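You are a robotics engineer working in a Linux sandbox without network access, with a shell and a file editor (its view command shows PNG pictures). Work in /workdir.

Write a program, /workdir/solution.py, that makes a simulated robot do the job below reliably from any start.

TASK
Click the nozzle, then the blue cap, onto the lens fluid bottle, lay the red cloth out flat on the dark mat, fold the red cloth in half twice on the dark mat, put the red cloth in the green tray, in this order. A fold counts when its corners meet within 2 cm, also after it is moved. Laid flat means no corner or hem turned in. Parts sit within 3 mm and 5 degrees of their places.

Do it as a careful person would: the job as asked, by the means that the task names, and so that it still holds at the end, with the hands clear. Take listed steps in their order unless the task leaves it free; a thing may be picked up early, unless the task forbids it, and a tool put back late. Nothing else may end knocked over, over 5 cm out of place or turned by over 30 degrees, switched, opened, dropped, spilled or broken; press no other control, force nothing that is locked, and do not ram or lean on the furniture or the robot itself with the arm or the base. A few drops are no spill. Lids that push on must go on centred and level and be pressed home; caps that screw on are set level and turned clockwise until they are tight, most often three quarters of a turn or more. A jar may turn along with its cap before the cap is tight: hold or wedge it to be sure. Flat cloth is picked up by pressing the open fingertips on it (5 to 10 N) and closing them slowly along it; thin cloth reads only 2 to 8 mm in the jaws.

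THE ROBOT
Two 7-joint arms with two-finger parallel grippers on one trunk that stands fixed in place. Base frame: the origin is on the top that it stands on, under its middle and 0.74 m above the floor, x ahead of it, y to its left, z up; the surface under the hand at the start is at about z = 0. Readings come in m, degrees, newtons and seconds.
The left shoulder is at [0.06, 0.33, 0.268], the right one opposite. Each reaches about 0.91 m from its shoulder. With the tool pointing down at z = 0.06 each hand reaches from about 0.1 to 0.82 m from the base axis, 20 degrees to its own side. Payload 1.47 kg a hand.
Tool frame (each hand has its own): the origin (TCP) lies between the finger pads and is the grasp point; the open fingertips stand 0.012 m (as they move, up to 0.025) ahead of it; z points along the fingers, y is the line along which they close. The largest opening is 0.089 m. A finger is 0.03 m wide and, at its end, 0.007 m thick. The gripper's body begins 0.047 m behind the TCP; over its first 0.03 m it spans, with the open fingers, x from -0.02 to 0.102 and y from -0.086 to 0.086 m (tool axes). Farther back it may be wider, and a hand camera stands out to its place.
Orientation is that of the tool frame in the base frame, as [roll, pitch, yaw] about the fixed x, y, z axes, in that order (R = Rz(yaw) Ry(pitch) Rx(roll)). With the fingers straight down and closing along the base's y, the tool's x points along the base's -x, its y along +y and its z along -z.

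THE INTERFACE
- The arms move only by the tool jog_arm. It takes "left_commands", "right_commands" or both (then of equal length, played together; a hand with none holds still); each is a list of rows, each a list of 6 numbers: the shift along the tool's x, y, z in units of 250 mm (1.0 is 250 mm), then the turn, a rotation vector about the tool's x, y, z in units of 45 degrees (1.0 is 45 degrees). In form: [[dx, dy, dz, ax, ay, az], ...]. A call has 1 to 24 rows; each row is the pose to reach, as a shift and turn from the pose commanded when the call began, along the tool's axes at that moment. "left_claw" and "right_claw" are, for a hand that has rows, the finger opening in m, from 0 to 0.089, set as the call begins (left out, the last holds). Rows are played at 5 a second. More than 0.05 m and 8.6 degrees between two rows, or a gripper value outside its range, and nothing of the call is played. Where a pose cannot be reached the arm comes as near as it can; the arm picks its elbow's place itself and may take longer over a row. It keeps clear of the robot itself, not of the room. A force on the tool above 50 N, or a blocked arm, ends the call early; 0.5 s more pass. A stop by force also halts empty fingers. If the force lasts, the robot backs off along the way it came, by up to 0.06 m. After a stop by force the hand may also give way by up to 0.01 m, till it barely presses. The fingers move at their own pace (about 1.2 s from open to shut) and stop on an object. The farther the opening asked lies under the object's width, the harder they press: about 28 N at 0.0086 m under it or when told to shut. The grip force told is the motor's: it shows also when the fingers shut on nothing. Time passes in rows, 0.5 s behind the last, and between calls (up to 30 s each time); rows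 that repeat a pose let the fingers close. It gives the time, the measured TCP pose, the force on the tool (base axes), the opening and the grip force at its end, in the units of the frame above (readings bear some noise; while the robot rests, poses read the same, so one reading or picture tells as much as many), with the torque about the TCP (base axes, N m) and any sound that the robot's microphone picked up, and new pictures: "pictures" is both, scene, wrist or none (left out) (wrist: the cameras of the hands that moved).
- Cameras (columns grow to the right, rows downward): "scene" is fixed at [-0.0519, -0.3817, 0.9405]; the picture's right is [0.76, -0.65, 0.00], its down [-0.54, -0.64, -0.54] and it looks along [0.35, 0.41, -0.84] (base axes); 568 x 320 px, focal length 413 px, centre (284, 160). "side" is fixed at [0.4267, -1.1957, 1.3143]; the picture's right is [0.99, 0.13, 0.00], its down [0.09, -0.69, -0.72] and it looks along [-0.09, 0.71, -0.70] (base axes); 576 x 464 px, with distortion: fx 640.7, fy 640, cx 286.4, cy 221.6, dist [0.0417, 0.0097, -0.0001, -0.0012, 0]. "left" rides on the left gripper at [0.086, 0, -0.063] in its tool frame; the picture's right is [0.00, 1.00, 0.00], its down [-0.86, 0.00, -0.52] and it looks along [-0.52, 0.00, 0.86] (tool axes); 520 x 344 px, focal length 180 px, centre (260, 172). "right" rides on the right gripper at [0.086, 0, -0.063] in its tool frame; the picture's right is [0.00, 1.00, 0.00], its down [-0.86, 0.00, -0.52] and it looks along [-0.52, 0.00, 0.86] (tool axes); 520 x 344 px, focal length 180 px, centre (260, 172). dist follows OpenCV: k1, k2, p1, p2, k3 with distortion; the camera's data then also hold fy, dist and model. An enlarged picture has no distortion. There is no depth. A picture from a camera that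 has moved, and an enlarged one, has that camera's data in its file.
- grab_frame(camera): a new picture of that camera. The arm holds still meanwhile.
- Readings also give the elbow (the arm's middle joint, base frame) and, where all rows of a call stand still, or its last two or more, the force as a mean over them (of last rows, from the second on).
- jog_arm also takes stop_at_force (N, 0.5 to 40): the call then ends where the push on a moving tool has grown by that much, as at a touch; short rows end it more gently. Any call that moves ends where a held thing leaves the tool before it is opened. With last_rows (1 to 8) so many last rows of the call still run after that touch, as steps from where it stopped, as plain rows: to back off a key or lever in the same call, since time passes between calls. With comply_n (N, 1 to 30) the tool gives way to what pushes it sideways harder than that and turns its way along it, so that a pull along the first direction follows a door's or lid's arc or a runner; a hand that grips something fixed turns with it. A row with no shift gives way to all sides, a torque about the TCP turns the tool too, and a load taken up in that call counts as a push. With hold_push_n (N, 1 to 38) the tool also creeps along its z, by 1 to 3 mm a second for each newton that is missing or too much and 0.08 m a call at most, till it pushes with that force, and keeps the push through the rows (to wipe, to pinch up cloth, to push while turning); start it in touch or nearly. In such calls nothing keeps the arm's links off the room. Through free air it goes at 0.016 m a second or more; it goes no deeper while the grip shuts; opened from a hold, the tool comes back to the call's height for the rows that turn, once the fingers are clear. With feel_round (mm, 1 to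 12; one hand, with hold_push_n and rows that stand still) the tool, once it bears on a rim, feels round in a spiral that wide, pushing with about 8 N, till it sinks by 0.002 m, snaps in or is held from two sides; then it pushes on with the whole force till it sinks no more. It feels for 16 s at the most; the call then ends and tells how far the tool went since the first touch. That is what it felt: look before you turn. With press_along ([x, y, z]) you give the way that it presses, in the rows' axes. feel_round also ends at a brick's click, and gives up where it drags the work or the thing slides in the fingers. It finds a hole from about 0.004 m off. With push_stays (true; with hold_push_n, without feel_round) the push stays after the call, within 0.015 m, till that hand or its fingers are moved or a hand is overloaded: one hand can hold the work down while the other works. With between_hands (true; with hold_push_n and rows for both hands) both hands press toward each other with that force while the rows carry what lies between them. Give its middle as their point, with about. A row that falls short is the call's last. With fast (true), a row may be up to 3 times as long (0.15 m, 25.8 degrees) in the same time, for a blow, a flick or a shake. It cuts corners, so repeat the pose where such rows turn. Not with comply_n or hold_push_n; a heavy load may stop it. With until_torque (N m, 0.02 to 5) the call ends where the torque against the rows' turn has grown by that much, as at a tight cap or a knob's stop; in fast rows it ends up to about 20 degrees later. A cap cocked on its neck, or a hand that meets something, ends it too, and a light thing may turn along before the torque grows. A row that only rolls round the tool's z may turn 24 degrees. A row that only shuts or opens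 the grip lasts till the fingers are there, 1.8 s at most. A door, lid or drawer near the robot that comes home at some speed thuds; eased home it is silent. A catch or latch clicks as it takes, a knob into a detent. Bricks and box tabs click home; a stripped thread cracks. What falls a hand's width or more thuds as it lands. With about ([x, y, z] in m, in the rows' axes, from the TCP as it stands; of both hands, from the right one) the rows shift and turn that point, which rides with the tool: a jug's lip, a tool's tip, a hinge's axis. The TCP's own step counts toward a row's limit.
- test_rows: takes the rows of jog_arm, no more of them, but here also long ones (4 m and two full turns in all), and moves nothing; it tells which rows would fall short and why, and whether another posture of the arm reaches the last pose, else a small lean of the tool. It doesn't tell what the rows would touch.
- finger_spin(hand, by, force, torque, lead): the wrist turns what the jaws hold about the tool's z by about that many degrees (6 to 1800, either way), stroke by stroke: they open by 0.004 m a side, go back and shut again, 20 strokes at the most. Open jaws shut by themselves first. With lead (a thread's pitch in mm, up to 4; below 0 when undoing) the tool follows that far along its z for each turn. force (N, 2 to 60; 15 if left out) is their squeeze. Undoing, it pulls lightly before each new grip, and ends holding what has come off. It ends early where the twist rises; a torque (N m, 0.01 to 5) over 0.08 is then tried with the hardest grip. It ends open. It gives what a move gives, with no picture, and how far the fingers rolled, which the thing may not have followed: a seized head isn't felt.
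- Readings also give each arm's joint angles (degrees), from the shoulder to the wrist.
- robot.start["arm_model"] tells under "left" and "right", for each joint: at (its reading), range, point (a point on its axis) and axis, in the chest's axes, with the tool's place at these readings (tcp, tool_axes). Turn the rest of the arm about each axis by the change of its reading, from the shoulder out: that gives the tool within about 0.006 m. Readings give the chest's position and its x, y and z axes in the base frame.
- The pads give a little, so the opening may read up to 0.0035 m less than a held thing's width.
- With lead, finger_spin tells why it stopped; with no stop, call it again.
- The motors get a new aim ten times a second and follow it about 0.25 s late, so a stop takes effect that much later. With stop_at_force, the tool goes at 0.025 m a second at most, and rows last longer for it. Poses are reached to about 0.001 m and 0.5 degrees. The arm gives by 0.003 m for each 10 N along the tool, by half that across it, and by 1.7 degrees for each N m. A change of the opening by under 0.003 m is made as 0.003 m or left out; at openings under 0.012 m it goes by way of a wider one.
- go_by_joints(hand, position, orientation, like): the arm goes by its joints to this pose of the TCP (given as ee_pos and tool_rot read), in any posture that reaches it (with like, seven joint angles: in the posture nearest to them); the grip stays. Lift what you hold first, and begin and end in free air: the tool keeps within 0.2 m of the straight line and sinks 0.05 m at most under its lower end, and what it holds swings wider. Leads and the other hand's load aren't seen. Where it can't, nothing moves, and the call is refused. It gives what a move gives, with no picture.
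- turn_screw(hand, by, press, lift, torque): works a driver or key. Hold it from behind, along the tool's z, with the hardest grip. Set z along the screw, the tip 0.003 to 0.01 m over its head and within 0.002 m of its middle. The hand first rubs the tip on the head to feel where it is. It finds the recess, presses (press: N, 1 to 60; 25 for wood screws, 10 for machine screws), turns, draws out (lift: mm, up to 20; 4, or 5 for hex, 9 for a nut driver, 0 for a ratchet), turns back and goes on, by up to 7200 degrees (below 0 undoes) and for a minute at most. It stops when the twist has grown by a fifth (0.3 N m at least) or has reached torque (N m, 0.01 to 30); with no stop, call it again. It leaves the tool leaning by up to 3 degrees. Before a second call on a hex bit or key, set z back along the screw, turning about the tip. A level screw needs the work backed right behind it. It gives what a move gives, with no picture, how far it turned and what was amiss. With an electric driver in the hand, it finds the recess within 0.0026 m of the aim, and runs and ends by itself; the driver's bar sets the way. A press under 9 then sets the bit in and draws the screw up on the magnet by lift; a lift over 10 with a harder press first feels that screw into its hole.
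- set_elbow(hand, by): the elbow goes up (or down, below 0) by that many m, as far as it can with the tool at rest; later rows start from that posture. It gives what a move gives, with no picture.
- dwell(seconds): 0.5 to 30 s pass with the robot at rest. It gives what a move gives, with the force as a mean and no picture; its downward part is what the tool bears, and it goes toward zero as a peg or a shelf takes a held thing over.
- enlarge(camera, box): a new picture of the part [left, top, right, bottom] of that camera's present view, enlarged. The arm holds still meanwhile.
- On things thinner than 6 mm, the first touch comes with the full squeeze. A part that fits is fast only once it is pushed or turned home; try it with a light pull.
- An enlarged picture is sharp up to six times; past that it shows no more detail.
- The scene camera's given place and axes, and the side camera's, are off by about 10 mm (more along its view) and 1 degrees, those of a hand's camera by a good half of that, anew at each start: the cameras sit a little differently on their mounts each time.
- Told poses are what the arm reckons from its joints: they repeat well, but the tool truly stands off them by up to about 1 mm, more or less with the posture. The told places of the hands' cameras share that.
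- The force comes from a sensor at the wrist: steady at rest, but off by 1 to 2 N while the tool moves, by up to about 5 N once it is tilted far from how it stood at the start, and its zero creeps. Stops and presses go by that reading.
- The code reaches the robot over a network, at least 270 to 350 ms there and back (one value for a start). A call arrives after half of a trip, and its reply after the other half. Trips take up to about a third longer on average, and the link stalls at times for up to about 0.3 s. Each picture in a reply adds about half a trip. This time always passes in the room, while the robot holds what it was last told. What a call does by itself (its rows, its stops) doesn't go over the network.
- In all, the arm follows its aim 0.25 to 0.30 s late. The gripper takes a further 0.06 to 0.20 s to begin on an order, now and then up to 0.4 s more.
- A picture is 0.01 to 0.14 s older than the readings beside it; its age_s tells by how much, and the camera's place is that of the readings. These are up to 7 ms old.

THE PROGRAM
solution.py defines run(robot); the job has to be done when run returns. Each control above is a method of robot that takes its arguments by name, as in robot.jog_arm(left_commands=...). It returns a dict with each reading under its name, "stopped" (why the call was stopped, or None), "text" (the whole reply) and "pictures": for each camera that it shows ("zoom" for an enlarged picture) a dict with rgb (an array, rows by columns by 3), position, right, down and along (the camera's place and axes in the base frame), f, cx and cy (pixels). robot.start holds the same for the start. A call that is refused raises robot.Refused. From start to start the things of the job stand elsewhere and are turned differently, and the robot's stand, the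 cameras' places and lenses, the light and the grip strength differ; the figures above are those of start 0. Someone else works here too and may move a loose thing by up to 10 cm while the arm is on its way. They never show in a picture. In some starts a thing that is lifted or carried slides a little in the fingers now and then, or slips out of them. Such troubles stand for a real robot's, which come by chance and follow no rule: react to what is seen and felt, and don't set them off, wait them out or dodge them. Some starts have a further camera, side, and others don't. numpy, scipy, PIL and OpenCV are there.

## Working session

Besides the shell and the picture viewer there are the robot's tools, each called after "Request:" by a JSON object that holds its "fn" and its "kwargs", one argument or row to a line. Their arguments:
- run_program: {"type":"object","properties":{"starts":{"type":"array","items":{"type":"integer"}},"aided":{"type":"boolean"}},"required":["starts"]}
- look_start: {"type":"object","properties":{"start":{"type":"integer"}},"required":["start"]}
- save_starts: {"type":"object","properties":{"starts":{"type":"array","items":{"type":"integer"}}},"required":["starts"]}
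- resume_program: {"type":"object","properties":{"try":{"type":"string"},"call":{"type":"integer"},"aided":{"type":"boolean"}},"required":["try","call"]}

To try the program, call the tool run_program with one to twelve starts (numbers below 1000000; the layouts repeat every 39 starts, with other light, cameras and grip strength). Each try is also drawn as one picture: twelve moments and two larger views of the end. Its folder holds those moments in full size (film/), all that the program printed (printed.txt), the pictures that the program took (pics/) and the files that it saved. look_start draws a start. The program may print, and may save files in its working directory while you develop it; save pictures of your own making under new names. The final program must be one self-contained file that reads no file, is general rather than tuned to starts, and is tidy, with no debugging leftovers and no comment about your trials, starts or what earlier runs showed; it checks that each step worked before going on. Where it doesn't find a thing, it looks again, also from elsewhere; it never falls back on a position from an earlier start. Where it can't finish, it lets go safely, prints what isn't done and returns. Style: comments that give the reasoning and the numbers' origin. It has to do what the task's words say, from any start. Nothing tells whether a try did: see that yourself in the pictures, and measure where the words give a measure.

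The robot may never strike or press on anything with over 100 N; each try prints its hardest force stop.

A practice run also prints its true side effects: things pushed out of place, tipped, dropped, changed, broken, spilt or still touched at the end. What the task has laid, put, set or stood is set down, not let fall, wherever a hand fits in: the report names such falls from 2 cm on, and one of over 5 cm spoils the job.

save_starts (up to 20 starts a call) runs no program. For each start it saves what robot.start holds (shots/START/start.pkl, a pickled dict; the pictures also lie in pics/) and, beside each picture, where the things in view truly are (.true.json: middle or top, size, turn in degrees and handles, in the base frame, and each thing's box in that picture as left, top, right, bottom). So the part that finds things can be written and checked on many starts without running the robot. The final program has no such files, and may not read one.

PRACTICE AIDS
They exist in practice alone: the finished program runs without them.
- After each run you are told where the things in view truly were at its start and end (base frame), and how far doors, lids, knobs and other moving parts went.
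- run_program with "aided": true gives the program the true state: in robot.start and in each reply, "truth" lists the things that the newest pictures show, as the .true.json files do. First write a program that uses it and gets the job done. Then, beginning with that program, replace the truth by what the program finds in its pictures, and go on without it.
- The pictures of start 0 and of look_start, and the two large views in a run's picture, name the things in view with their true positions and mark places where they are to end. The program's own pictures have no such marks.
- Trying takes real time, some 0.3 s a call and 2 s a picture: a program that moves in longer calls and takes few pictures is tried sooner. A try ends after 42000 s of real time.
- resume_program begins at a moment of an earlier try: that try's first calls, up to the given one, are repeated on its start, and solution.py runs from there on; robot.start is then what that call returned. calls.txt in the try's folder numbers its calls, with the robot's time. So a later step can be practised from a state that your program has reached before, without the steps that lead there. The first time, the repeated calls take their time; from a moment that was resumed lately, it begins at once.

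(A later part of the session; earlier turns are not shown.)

```bash
cd /workdir; cat dev/cloth.py dev/flatten.py
```

```text
# The cloth bends in lengths of about 15 mm. Fingers set this far apart raise a sharp ridge even when
# they stand 7 mm off; from 50 mm a piece may wedge flat across the jaws, and at 34 mm none rises.
RIDGE = 0.043


def midpoint(poses):
    return (poses["left"].xy + poses["right"].xy) / 2


def bearing(poses):
    """Azimuth of the line from the right hand to the left."""
    return azimuth(poses["left"].xy - poses["right"].xy)


def width(poses):
    return dist(poses["left"].xy, poses["right"].xy)


def carried(poses, middle, z, turn=0.0, wider=0.0):
    """Two hands moved as one body: turned about their middle, which goes to a new place."""
    spin = np.array([heading(turn), left_of(heading(turn))]).T
    offsets = {hand: spin @ (pose.xy - midpoint(poses)) for hand, pose in poses.items()}
    return {hand: Pose(middle + offsets[hand] + unit(offsets[hand]) * wider / 2, z, pose.yaw + turn, spin @ pose.lean)
            for hand, pose in poses.items()}


def tipped(pose, lean, height):
    """The hand leant further about its fingertips, which go to this height."""
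    leant = pose.but(lean=pose.lean + lean)
    p = np.array([*(pose.p + FINGERTIP * pose.R[:, 2])[:2], height]) - FINGERTIP * leant.R[:, 2]
    return leant.but(xy=p, z=p[2])


def upright(poses):
    return {hand: pose.but(lean=(0, 0)) for hand, pose in poses.items()}


def eased(poses):
    """The poses, leant as far as the arms need to reach them and to keep clear of each other."""
    poses = {hand: within_reach(hand, pose) for hand, pose in poses.items()}
    if len(poses) < 2:
        return poses
    # It is the wrist of the arm that is stretched out the more that can keep back.
    hand = "right" if arm_radius("right", poses["right"].xy) > arm_radius("left", poses["left"].xy) - 0.15 else "left"
    pose, other = poses[hand], body(OTHER[hand], poses[OTHER[hand]])
    way = heading(arm_azimuth(hand, pose.xy) + (25 if hand == "right" else -10))
    for lean in range(0, 25, 3):
        leant = tipped(pose, way * lean, pose.z + FINGERTIP * pose.R[2, 2])
        if gap(other, body(hand, leant)) > (0.008 if hand == "right" else 0.025):
            break
    return {**poses, hand: leant}


def above(poses):
    """Where hands come to their grips and leave them: high over them, and close hands 6 cm farther apart."""
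    if len(poses) == 2:
        return eased(carried(poses, midpoint(poses), CLEAR, wider=np.clip(0.27 - width(poses), 0, 0.06)))
    return {hand: within_reach(hand, pose.but(z=CLEAR)) for hand, pose in poses.items()}


def by_hand(steps):
    """A list of steps, each with a pose for every hand at work, as a list of poses for each hand."""
    steps = [eased(step) for step in steps]
    return {hand: [step[hand] for step in steps] for hand in steps[0]}


def strain(poses):
    """A small cost for leaning and for wrists far from the middle of their range, in m of room."""
    return sum(np.linalg.norm(pose.lean) / 5000 + abs(pose.yaw - arm_azimuth(hand, pose.xy)) / 100000
               for hand, pose in poses.items())


class ClothWork:
    """What all work on the cloth needs: seeing it, pinching it and letting it go."""

    def __init__(self, bench):
        self.bench, self.room = bench, bench.room
        self.trail = []

    def view(self, tag=""):
        """The cloth's shape, from above and enlarged."""
        bench, mat = self.bench, self.room.mat
        around = self.room.things["cloth"]
        for turn in (20, -25, 70, 0):
            hand = "right" if around[1] < mat.middle[1] - 0.24 else "left"
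            yaw = arm_azimuth(hand, around) + (turn if hand == "left" else -turn)
            picture = bench.look(hand, around, 0.42, yaw)
            shape = find_cloth(picture, mat, around, 0.4, 0.002)
            if shape is None:
                around = mat.middle if hand == "right" else mat.middle - (0.1, 0.45)
                continue
            around = self.room.things["cloth"] = shape.middle
            if shape.whole:
                break
        if shape is None:
            raise Failed("the red cloth is nowhere in sight")
        picture = bench.close_up(hand, picture, at_height(shape.line, 0.002))
        shape = find_cloth(picture, mat, shape.middle, 0.26) or shape
        label(self, shape, picture, hand, tag)  #DEV
        return shape

    def hover(self, poses):
        """Bring the hands over their grips, first the one with the freer way; a hand with none waits aside."""
        bench, over = self.bench, above(poses)

        def room(hand):
            return gap(body(hand, over[hand]), body(OTHER[hand], bench.aim[OTHER[hand]]))

        for hand in HANDS:
            if hand not in poses or (len(poses) == 2 and max(map(room, HANDS)) < 0.08):
                bench.park(hand)
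        if not all(bench.go(hand, over[hand]) for hand in sorted(over, key=room, reverse=True)):
            raise Setback("a hand could not get over the cloth")

    def set_on(self, poses, opening, thickness=0.012):
        """Set the fingertips, opened so far, on the cloth."""
        low = {hand: pose.but(z=0.05) for hand, pose in poses.items()}
        self.bench.move(low, claw=opening, rest=1)
        if self.shortfall(low) > 0.008:
            self.withdraw(poses)
            raise Setback("a hand could not get down to the cloth")
        for hand, pose in poses.items():
            self.bench.touch(hand, pose, thickness)
        self.trail = [{hand: self.bench.aim[hand].but(z=0.05) for hand in HANDS}]

    def shortfall(self, poses):
        return max(dist(self.bench.aim[hand].p, pose.p) for hand, pose in poses.items())

    def carry(self, steps, **options):
        """Take the held cloth through these steps. If the arms can't, it goes back the way it came and is let go."""
        self.bench.move(by_hand(steps), **options)
        off = [self.shortfall(eased(step)) for step in steps]
        if off[-1] < 0.012:
            self.trail += steps
            return
        back = [{hand: step[hand] for hand in steps[0]} for step in self.trail + steps[:int(np.argmin(off))]][::-1]
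        self.bench.move(by_hand(back), speed=0.12)
        self.unpinch(list(steps[0]))
        raise Setback("the arms could not go all the way with the cloth")

    def nip(self, poses, opening, push, rows):
        """Set the open fingertips on the cloth, press for so many rows, and shut them; returns the hands that hold it."""
        self.set_on(poses, opening)
        if rows:
            self.bench.stay(poses, rows, hold_push_n=push)
        self.bench.stay(poses, 2, hold_push_n=push, claw=0.0055)
        return self.shut(poses)

    def pinch(self, poses):
        """Pinch up the top layer of cloth under each hand; returns the hands that hold it.

        Shut before the push has built up, the fingers take only the top layer. A hand that gets
        nothing tries once more: wider, firmer and a little farther in.
        """
        held = self.nip(poses, 0.045, 6, 0)
        empty = {hand: pose.but(xy=pose.xy + 0.007 * unit(self.room.things["cloth"] - pose.xy))
                 for hand, pose in poses.items() if hand not in held}
        if empty:
            self.nip(empty, 0.06, 9, 2)
        return self.holding(poses)

    def draw_in(self, poses, push, steps=3, start=RIDGE, stop=0.0055):
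        """Close the fingers in steps along the cloth, under a push that has built up before."""
        for opening in np.linspace(start, stop, steps + 1)[1:]:
            self.bench.move({hand: pose.but(z=self.bench.aim[hand].z) for hand, pose in poses.items()},
                            rest=1, hold_push_n=push, claw=opening)

    def shut(self, hands):
        self.bench.stay(hands, claw=0.0)
        self.bench.shift(hands, up=0.02, speed=0.1, rest=1)
        LOG("PINCH", [(h, self.bench.opening(h), self.bench.reading[h + "_grasp_force"]) for h in hands])  #DEV
        return self.holding(hands)

    def holding(self, hands):
        # One layer of cloth reads about 1 mm in the jaws.
        return [hand for hand in hands if self.bench.opening(hand) > 0.0006]

    def unpinch(self, hands, way=(0.0, 0.0), over=0.004, opening=0.055):
        """Open under a light push, the rear finger standing still: that draws the ridge out flat again."""
        bench, goals = self.bench, {}
        bench.move({hand: bench.aim[hand].but(z=FINGERTIP + over) for hand in hands}, speed=0.1)
        bench.stay(hands, 2, hold_push_n=5)
        for hand in hands:
            pose = bench.aim[hand]
            jaws = heading(pose.yaw + 90)
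            goals[hand] = pose.but(xy=pose.xy + jaws * 0.45 * opening * np.clip(1.6 * jaws @ way, -1, 1))
        bench.move(goals, speed=0.03, rest=2, claw=opening, hold_push_n=5)
        self.withdraw(hands)

    def withdraw(self, hands):
        self.bench.shift(hands, up=0.04, speed=0.1)
        self.bench.move(above({hand: self.bench.aim[hand] for hand in hands}), claw=OPEN)

    def grip_room(self, poses):
        """The least room that the hands have at these grips and on their way down to them."""
        room = self.room.margin(poses)
        return min(room, self.room.margin(above(poses)) + 0.005) if room > -0.01 else room

    def path_room(self, steps):
        """The least room that the hands, and the cloth that hangs between them, have along a path."""
        room = []
        for step in steps:
            line = np.linspace(step["left"].xy, step["right"].xy, 12)
            near = np.linalg.norm(line - self.room.things["bottle"], axis=1).min()
            room += [self.room.margin(eased(step)), near - 0.05 if step["left"].z < 0.35 else 1]
        return min(room)


def grips_at(shape, tip, toward):
    """Places to pinch a tip, each with the azimuth of the ridge that the jaws will raise; the best first."""
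    arms = sorted(tip.arms, key=lambda arm: -arm @ toward)
    if 72 < tip.angle < 108 and (tip.chance > 0.3 or shape.is_doubled()):
        # A square corner is taken just inside one hem, best with the ridge along the line that will be
        # pulled taut; a tab stays under the outer finger, which later draws the ridge out again.
        # So near the hems the jaws would take both layers of a doubled cloth; farther in they take the top one.
        inset = 0.016 * shape.is_doubled()
        grips = [(tip.xy + along * (0.013 + inset) + across * (0.031 + inset), azimuth(-along))
                 for along, across in (arms, arms[::-1])]
        grips = [grip for grip in grips if shape.depth(grip[0]) > 0.007]
        if grips:
            return grips
    # Otherwise go in toward the bulk of the cloth nearby: a crease made close to a corner stays as a dog-ear.
    cloth = shape.plan.place(np.argwhere(shape.mask)[::5, ::-1])
    inward = unit(cloth[np.linalg.norm(cloth - tip.xy, axis=1) < 0.06].mean(axis=0) - tip.xy)
    if tip.angle > 140:
        return [(tip.xy + inward * 0.031, azimuth(inward) + 90 + turn) for turn in (0, 30, -30)]
    return [(tip.xy + inward * 0.045, azimuth(-inward) + turn) for turn in (0, 35, -35)]


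def pair_worth(shape, a, b):
    """How well two tips promise to open the cloth. Best are the two ends of one hem."""
    length, worth = dist(a.xy, b.xy), 0.0
    for tip, other in ((a, b), (b, a)):
        aside = np.degrees(np.arccos(np.clip(max(arm @ unit(other.xy - tip.xy) for arm in tip.arms), -1, 1)))
        worth += tip.chance * np.interp(aside, (12, 35), (2.0, 1.0))
    # Tips farther apart than a hem is long would fold the cloth to a triangle.
    return worth + np.interp(length, (0.15, 0.27, 0.305, 0.33), (0.0, 1.0, 1.0, -0.5 if shape.area < 0.4 * SIDE ** 2 else -2.5))


def hem_pairs(shape, corner):
    """(worth, corner, point) for points part of the way along a corner's two hems.

    Hung from such a pair, the cloth lets the corner's other hem fall straight, which brings out the next corner.
    """
    for way, length in itertools.product((1, -1), (0.17, 0.2, 0.145)):
        along = shape.follow(corner, way)
        beyond = along[np.linalg.norm(shape.line[along] - corner.xy, axis=1) > length]
        if len(beyond):
            point = Tip(shape, beyond[0])
            point.angle, point.chance = 180, 0.0
            point.k = "h"  #DEV
            # Of a heap, hardly any other tip is what it seems.
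            yield 2 * corner.chance + 8 * min(shape.straight_run(corner, way), 0.15) - 3 * abs(length - 0.17) \
                + (0.7 if shape.area < 0.4 * SIDE ** 2 else -0.4), corner, point


class Flattener(ClothWork):
    """Lays the cloth out flat on the mat."""

    ROUNDS = 60

    def __init__(self, bench):
        super().__init__(bench)
        self.random = np.random.default_rng(0)
        self.last_held, self.missed, self.last_area, self.chanciness = [], [], 0.0, 0.0
        self.swept, self.pulls, self.slides, self.turned = [], 0, [], False
        # The flat cloth is to lie as far right as tray and bottle allow, for the right arm's reach.
        mat = self.room.mat
        for y in np.arange(max(mat.middle[1] - 0.06, 0.10), mat.middle[1] + 0.08, 0.01):
            sheet = Rectangle((0.41, y), 0, (SIDE + 0.08, SIDE))
            hem = np.linspace(*sheet.corners()[2:], 9)
            if self.room.tray.outside(hem).min() > 0.04 and sheet.outside(self.room.things["bottle"]) > 0.07:
                break
        self.place = sheet.middle

    def lay_flat(self, folded=None):
        """Spread the cloth by its best corners until it lies open, then sweep out what is left.

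        After a fold that failed, it is spread anew in any case, and not by the places given as folded.
        """
        self.swept, self.pulls, self.slides, self.turned = [], 0, [], False
        self.last_held, self.missed, self.last_area, self.chanciness = [], list(folded or []), 0.0, 0.0
        for count in range(self.ROUNDS):
            shape = self.view(tag="flat")
            try:
                if count == 0 and folded is not None:
                    self.hang_anew(shape, False, False)
                elif not self.improve(shape, 0.0001 * max(count - 15, 0)):
                    return shape
            except Setback as setback:
                print("Trying again:", setback)
        raise Failed("the cloth would not lie flat")

    def improve(self, shape, slack):
        """Do the one thing that the cloth needs most. False if it lies flat already.

        Creases add up with handling and shorten the cloth, so its measures may fall short by some slack.
        """
        on_mat = self.room.mat.outside(shape.line).max() < 0 < self.room.tray.outside(shape.line).min() - 0.005
        # Turned over, the cloth has the strip that was held lying on its top, and is that much shorter.
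        area, side = (0.66, 0.18) if self.turned else (0.8, 0.22)
        lies_open = shape.area > area * SIDE ** 2 and shape.sides.min() > side and shape.missing.max() < 0.05
        if lies_open and not on_mat and self.slide(shape, self.place - shape.middle):
            return True
        if on_mat and lies_open:
            faults = self.faults(shape)
< truncated lines 308-352 >
...   self.hover({hand: first})
        self.set_on({hand: first}, 0.012)
        self.bench.stay([hand], 2, hold_push_n=4)
        self.bench.shift([hand], by, speed=0.05, rest=1, hold_push_n=4)
        self.withdraw([hand])
        self.room.things["cloth"] = shape.middle + by
        self.swept = [(xy + by, way, shortfall) for xy, way, shortfall in self.swept]
        return True

    def feasible(self, poses, path):
        """Bring the hands over their grips, and ask the robot whether it could go on from there."""
        try:
            self.hover(poses)
        except Setback:
            return False
        return self.bench.can_go({hand: [poses[hand]] + steps for hand, steps in by_hand(path).items()})

    def fetch(self, shape):
        """Lift the cloth by one tip, so that it unfolds by its weight, and draw it out on the mat."""
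        options = []
        for tip in shape.tips:
            worth = tip.chance + 0.2 * self.random.random()
            for xy, ridge in grips_at(shape, tip, tip.arms[0])[:2]:
                for hand in HANDS:
                    for yaw in (ridge, ridge + 180):
                        pose = astride(hand, xy, yaw)
                        # In the end the cloth trails behind the hand as it lay, with the same face up.
                        last = pose.yaw + wrap(azimuth(-self.DRAW[hand]) - azimuth(tip.inward))
                        twist = abs(last - arm_azimuth(hand, self.place))
                        if self.grip_room({hand: pose}) > 0:
                            cost = np.linalg.norm(pose.lean) / 30 + max(twist - 100, 0) / 200 + arm_radius(hand, xy)
                            options.append((worth - cost - 30 * strain({hand: pose}), hand, pose, last))
        if not options:
            raise Failed("the cloth shows no tip to take it by")
        _, hand, pose, last = max(options, key=lambda option: option[0])
        mark(self, [pose.xy], "fetch " + hand[0])  #DEV
        self.hover({hand: pose})
        if self.pinch({hand: pose}):
            self.draw_out(hand, last)
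        else:
            self.withdraw([hand])

    DRAW = {"left": heading(80), "right": heading(-80)}     # each hand draws toward its own side

    def draw_out(self, hand, yaw):
        """Carry the cloth, hanging from one hand, to the other side of the mat and draw it back across."""
        bench, way = self.bench, self.DRAW[hand]
        held = bench.aim[hand].but(lean=(0, 0))
        yaw = np.clip(yaw, *(arm_azimuth(hand, self.place) + np.array([-125, 125])))
        middle = self.room.mat.middle
        ends = [Pose(self.place + way * 0.15 + (-0.05, 0.03 + aside), 0.03, yaw) for aside in np.arange(0, 0.08, 0.01)]
        end = max(ends, key=lambda end: min(self.room.margin({hand: within_reach(hand, end.but(xy=end.xy + way * 0.02))}), 0.008)).xy
        start = end - way * 0.335
        start[1] = np.clip(start[1], middle[1] - 0.13, bench.parking["left"].xy[1] - 0.22)
        # Hanging by a corner the cloth is 0.41 m long; from 0.54 m it clears the bottle.
        high = [held.but(z=0.25), held.but(z=0.54), Pose((held.xy + start) / 2, 0.54, (held.yaw + yaw) / 2),
                Pose(start, 0.48, yaw)]
        self.carry([{hand: pose} for pose in high], rest=5)
        low = [Pose(start + way * 0.01, 0.40, yaw)] + [Pose(end + way * run, z, yaw) for run, z in ((-0.025, 0.07), (0.005, 0.045), (0, 0.03))]
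        self.carry([{hand: pose} for pose in low], speed=0.15)
        self.unpinch([hand], way)
        self.room.things["cloth"] = self.place

    def plan_spread(self, shape, stuck, turn_over, last_held):
        """Grips on pairs of tips that the two hands can take, with the way to carry them; the most promising first."""
        offers = [(pair_worth(shape, a, b), a, b) for a, b in itertools.combinations(shape.tips, 2)]
        offers += [pair for tip in shape.tips if tip.chance > 0.4 and not turn_over for pair in hem_pairs(shape, tip)]
        pairs = []
        for worth, a, b in offers:
            # The same two tips again would only bring the same result.
            again = sum(min(dist(xy, a.xy), dist(xy, b.xy)) < 0.07 for xy in last_held) == 2
            missed = sum(min(dist(xy, a.xy), dist(xy, b.xy)) < 0.05 for xy in self.missed)
            if dist(a.xy, b.xy) > 0.12 and worth > 0:
                pairs.append((worth + self.chanciness * self.random.random() - 2.0 * (again and stuck) - missed, a, b))
        self.chanciness = min(self.chanciness + 0.1, 0.5)
        for _, a, b in sorted(pairs, key=lambda pair: -pair[0])[:12]:
            ways = [*self.ways_to_hang(shape, a, b, turn_over), *self.ways_to_hang(shape, b, a, turn_over)]
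            if ways:
                LOG("PAIR", a.k, b.k, round(dist(a.xy, b.xy), 2), "worth %.2f" % _, "over", turn_over)  #DEV
                yield max(ways, key=lambda option: option[0])[1:]

    def stances(self, shape, hand, tip, toward):
        """(cost, pose) for the ways in which a hand can stand on a tip."""
        for rank, (xy, ridge) in enumerate(grips_at(shape, tip, toward)):
            for flip, lean in itertools.product((0, 180), (0, 12)):
                # Hands that stand close have to lean away from each other.
                pose = astride(hand, xy, ridge + flip, heading(ridge) * lean * np.sign(heading(ridge) @ toward))
                if self.grip_room({hand: pose}) > 0.002:
                    yield rank / 200 + flip / 90000 + np.linalg.norm(pose.lean) / 1500, pose

    def ways_to_hang(self, shape, left, right, turn_over):
        """Workable ways (score, grips, path, direction of the lay) for these tips in these hands."""
        line = unit(left.xy - right.xy)
        if abs(wrap(90 - azimuth(line))) > 115:
            return
        stances = itertools.product(self.stances(shape, "left", left, -line), self.stances(shape, "right", right, line))
        grips = ((a + b, dict(zip(HANDS, poses))) for (a, b), poses in
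                 sorted((tuple(zip(*pair)) for pair in stances), key=lambda pair: sum(pair[0])))
        for cost, poses in itertools.islice((grip for grip in grips if self.grip_room(grip[1]) > 0.002), 6):
            # Drawn on the way that it already trails, the cloth keeps the same face up.
            middle, turn = midpoint(poses), wrap(90 - bearing(poses))
            way = 1 if ((middle - shape.middle) @ heading(-turn) > -0.02) != turn_over else -1
            hang = np.array([0.225 if way > 0 else self.room.mat.middle[0] + 0.18, self.place[1]])
            # Off the mat the cloth goes up first, to pass over the bottle.
            shares = np.linspace(0, 1, 7) ** (1 if self.room.mat.outside(shape.middle) < 0 else 2.2)
            path = [carried(upright(poses), middle + (hang - middle) * t, z, turn * t)
                    for t, z in zip(shares, (0.14, 0.25, 0.36, 0.38, 0.38, 0.38, 0.38))]
            # Near the end of its range a wrist stops turning along, and the cloth twists instead.
            twist = 0.0
            for step, share in zip(path, shares):
                for hand, limits in (("left", (-150, 140)), ("right", (-105, 190))):
                    free, middle_yaw = step[hand].yaw, arm_azimuth(hand, step[hand].xy)
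                    yaw = free + (np.clip(free, *limits) - free) * min(1, 3 * share)
                    step[hand].yaw = np.clip(yaw, middle_yaw - 163, middle_yaw + 163)
                    twist = max(twist, abs(step[hand].yaw - free))
            steps = [poses] + [eased(step) for step in path]
            halfway = [{hand: a[hand].toward(b[hand], 0.5) for hand in HANDS} for a, b in zip(steps, steps[1:])]
            room = min(self.path_room(path), *(self.room.margin(step) + 0.005 for step in halfway))
            if room > 0.002:
                room = min(room, 0.01) + min(self.path_room(self.lay_path(path[-1], way, self.place[1])[-1:]), 0) / 2
                yield room - (abs(turn) + 10 * twist) / 30000 - cost, poses, path, way

    @staticmethod
    def lay_path(poses, way, y):
        """Steps that draw the hanging cloth down; the last is where the hands end after letting go.

        It hangs 0.25 m long, and drawing it 0.035 m farther than that pulls it straight. The hands
        land moving a little backward, so that the tab beyond the jaws is not tucked under.
        """
        return [carried(upright(poses), np.array([midpoint(poses)[0] + way * run, y]), z)
                for run, z in ((0.01, 0.29), (0.225, 0.08), (0.285, 0.045), (0.282, 0.03), (0.305, 0.03))]

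    def pull_taut(self):
        """Part the hands until the cloth between them pulls with 2 N, then ease off."""
        bench = self.bench
        poses = dict(bench.aim)
        middle, z = midpoint(poses), poses["left"].z
        # Grips on opposite corners are 0.35 m apart; a pull along that line would skew the weave.
        bench.move(carried(poses, middle, z, wider=0.34 - width(poses)), speed=0.025, stop_at_force=2)
        return carried(poses, middle, z, wider=width(bench.aim) - 0.005 - width(poses))

    def spread(self, poses, path, way):
        """Hang the cloth from two tips, pull them apart and draw it down flat across the mat."""
        bench = self.bench
        mark(self, [p.xy for p in poses.values()], "way %d" % way)  #DEV
        held = self.pinch(poses)
        self.missed = [] if len(held) == 2 else self.missed + [poses[hand].xy for hand in HANDS if hand not in held]
        if len(held) < 2:
            return self.unpinch(HANDS)
        self.carry(path)
        taut = self.pull_taut()
        held = self.holding(HANDS)
        LOG("TAUT %.3f" % width(taut), held)  #DEV
        if len(held) < 2:
            for hand in HANDS:
                if hand not in held:
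                    bench.park(hand)
            for hand in held:
                self.draw_out(hand, bench.aim[hand].yaw)
            return
        bench.move(taut, rest=5)
        lays = [self.lay_path(taut, way, self.place[1] + aside) for aside in np.arange(0, 0.09, 0.01)]
        lay = max(lays, key=lambda lay: min(self.path_room(lay[1:]), 0.008))
        # The arms cut corners, so they rest before they turn back.
        self.carry(lay[:3], speed=0.15, rest=1)
        self.carry(lay[3:4], speed=0.06)
        self.last_held = [pose.xy for pose in lay[-1].values()]
        self.unpinch(HANDS, (way, 0))
        self.room.things["cloth"] = midpoint(lay[-1]) - (way * 0.13, 0)

    def faults(self, shape):
        """(shortfall, side, share) for the lanes along both hems and the middle, toward each side."""
        return [(SIDE - np.ptp(shape.span(*shape.lane(side, share))), side, share)
                for side in range(4) for share in (0.02, 0.5, 0.98)]

    def sweep_worst(self, shape, faults):
        """Sweep along the lane that falls shortest, unless that has proved of no use. True if anything was done."""
        options, swept = [], self.swept
        for shortfall, side, share in faults:
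            start, end = shape.lane(side, share)
            # The fault lies at the end where the outline falls back, or else where the shading is uneven.
            cut = dist(start, end) - shape.span(start, end)[1]
            start, end = shape.lane(side, np.clip(share, 0.06, 0.94))
            way = unit(end - start)
            rough = shape.roughness(end - way * 0.08, end - way * 0.006)
            in_vain = [was for xy, along, was in swept if was < shortfall + 0.004
                       and dist(xy, end) < 0.06 and (along @ way > 0.7 or shortfall > 0.014)]
            if shortfall > 0.008 and not in_vain and sum(was < shortfall + 0.004 for _, _, was in swept[-2:]) < 2:
                options.append((shortfall + 2 * cut + rough / 50, shortfall, start, end))
        if not options or len(swept) >= 8:
            return False
        options.sort(key=lambda option: -option[0])
        for rank, (_, shortfall, start, end) in enumerate(options):
            way, length = unit(end - start), dist(start, end)
            # The finger starts behind the free edge of anything that is folded back, as far as the
            # 0.125 m between the hands allow, and runs out past the hem.
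            pin = np.clip(length - 0.2, 0.022, 0.045)
            begin = max(length - shortfall - 0.035, pin + 0.125)
            if self.sweep(*(start + way * run for run in (pin, begin, min(SIDE + 0.012, length + 0.07))), shape.middle):
                swept.append((end, way, shortfall))
                return True
            # Where the hands have no room for the worst fault, the cloth is moved.
            if rank == 0 and shortfall > 0.012 and self.slide(shape, 0.04 * unit(self.place + (0, 0.03) - end)):
                return True
        return False

    def sweep(self, pin, start, end, middle):
        """Hold the cloth down with one hand and slide the other's fingertips over it. False if they can't."""
        bench, way, options = self.bench, unit(end - start), []
        inward = left_of(way) * np.sign(left_of(way) @ (middle - pin))
        for hand, (inset, back) in itertools.product(HANDS, ((0.0, 0), (0.0, 14), (0.03, 14))):
            # The hand that holds may lean back toward its shoulder, out of the other arm's way.
            held = heading(arm_azimuth(OTHER[hand], pin)) * back
            for lean, side, turn in np.ndindex(3, 2, 4):
                poses = {hand: by_fingertips(hand, start, azimuth(way) + 90 + 180 * side, way * 12 * lean),
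                         OTHER[hand]: by_fingertips(OTHER[hand], pin + inward * inset, azimuth(way) + 90 * turn, held)}
                last = within_reach(hand, poses[hand].but(xy=poses[hand].xy + end - start))
                room = min(self.grip_room(poses), self.grip_room({**poses, hand: last}))
                options.append((min(room, 0.015) - strain(poses) - inset / 3 - (room < 0), room, hand, poses, last))
        _, room, hand, poses, last = max(options, key=lambda option: option[0])
        LOG("SWEEP room %.3f" % room, hand, start, end)  #DEV
        if room < 0:
            return False
        mark(self, [start, end], "sweep")  #DEV
        self.hover(poses)
        self.set_on(poses, 0.012)
        bench.stay([OTHER[hand]], 3, hold_push_n=8)
        bench.stay([hand], 2, hold_push_n=3)
        bench.move({hand: last.but(z=bench.aim[hand].z)}, speed=0.04, rest=1, hold_push_n=3)
        self.withdraw(HANDS)
        return True

    def square_up(self, shape):
        """Pull the shorter diagonal out: a woven cloth keeps a skew, which would part the folded corners."""
        diagonals = shape.diagonals
        LOG("SKEW", diagonals)  #DEV
        if np.ptp(diagonals) < 0.007 and diagonals.min() > DIAGONAL - 0.008:
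            return False
        ends = shape.corners[int(np.argmin(diagonals))::2]
        for a, b in (ends, ends[::-1]):
            way = unit(b - a)
            if self.sweep(a + way * 0.04, b - way * 0.04, b + way * (np.ptp(diagonals) / 2 + 0.006 - 0.04), shape.middle):
                return True
        return False
```

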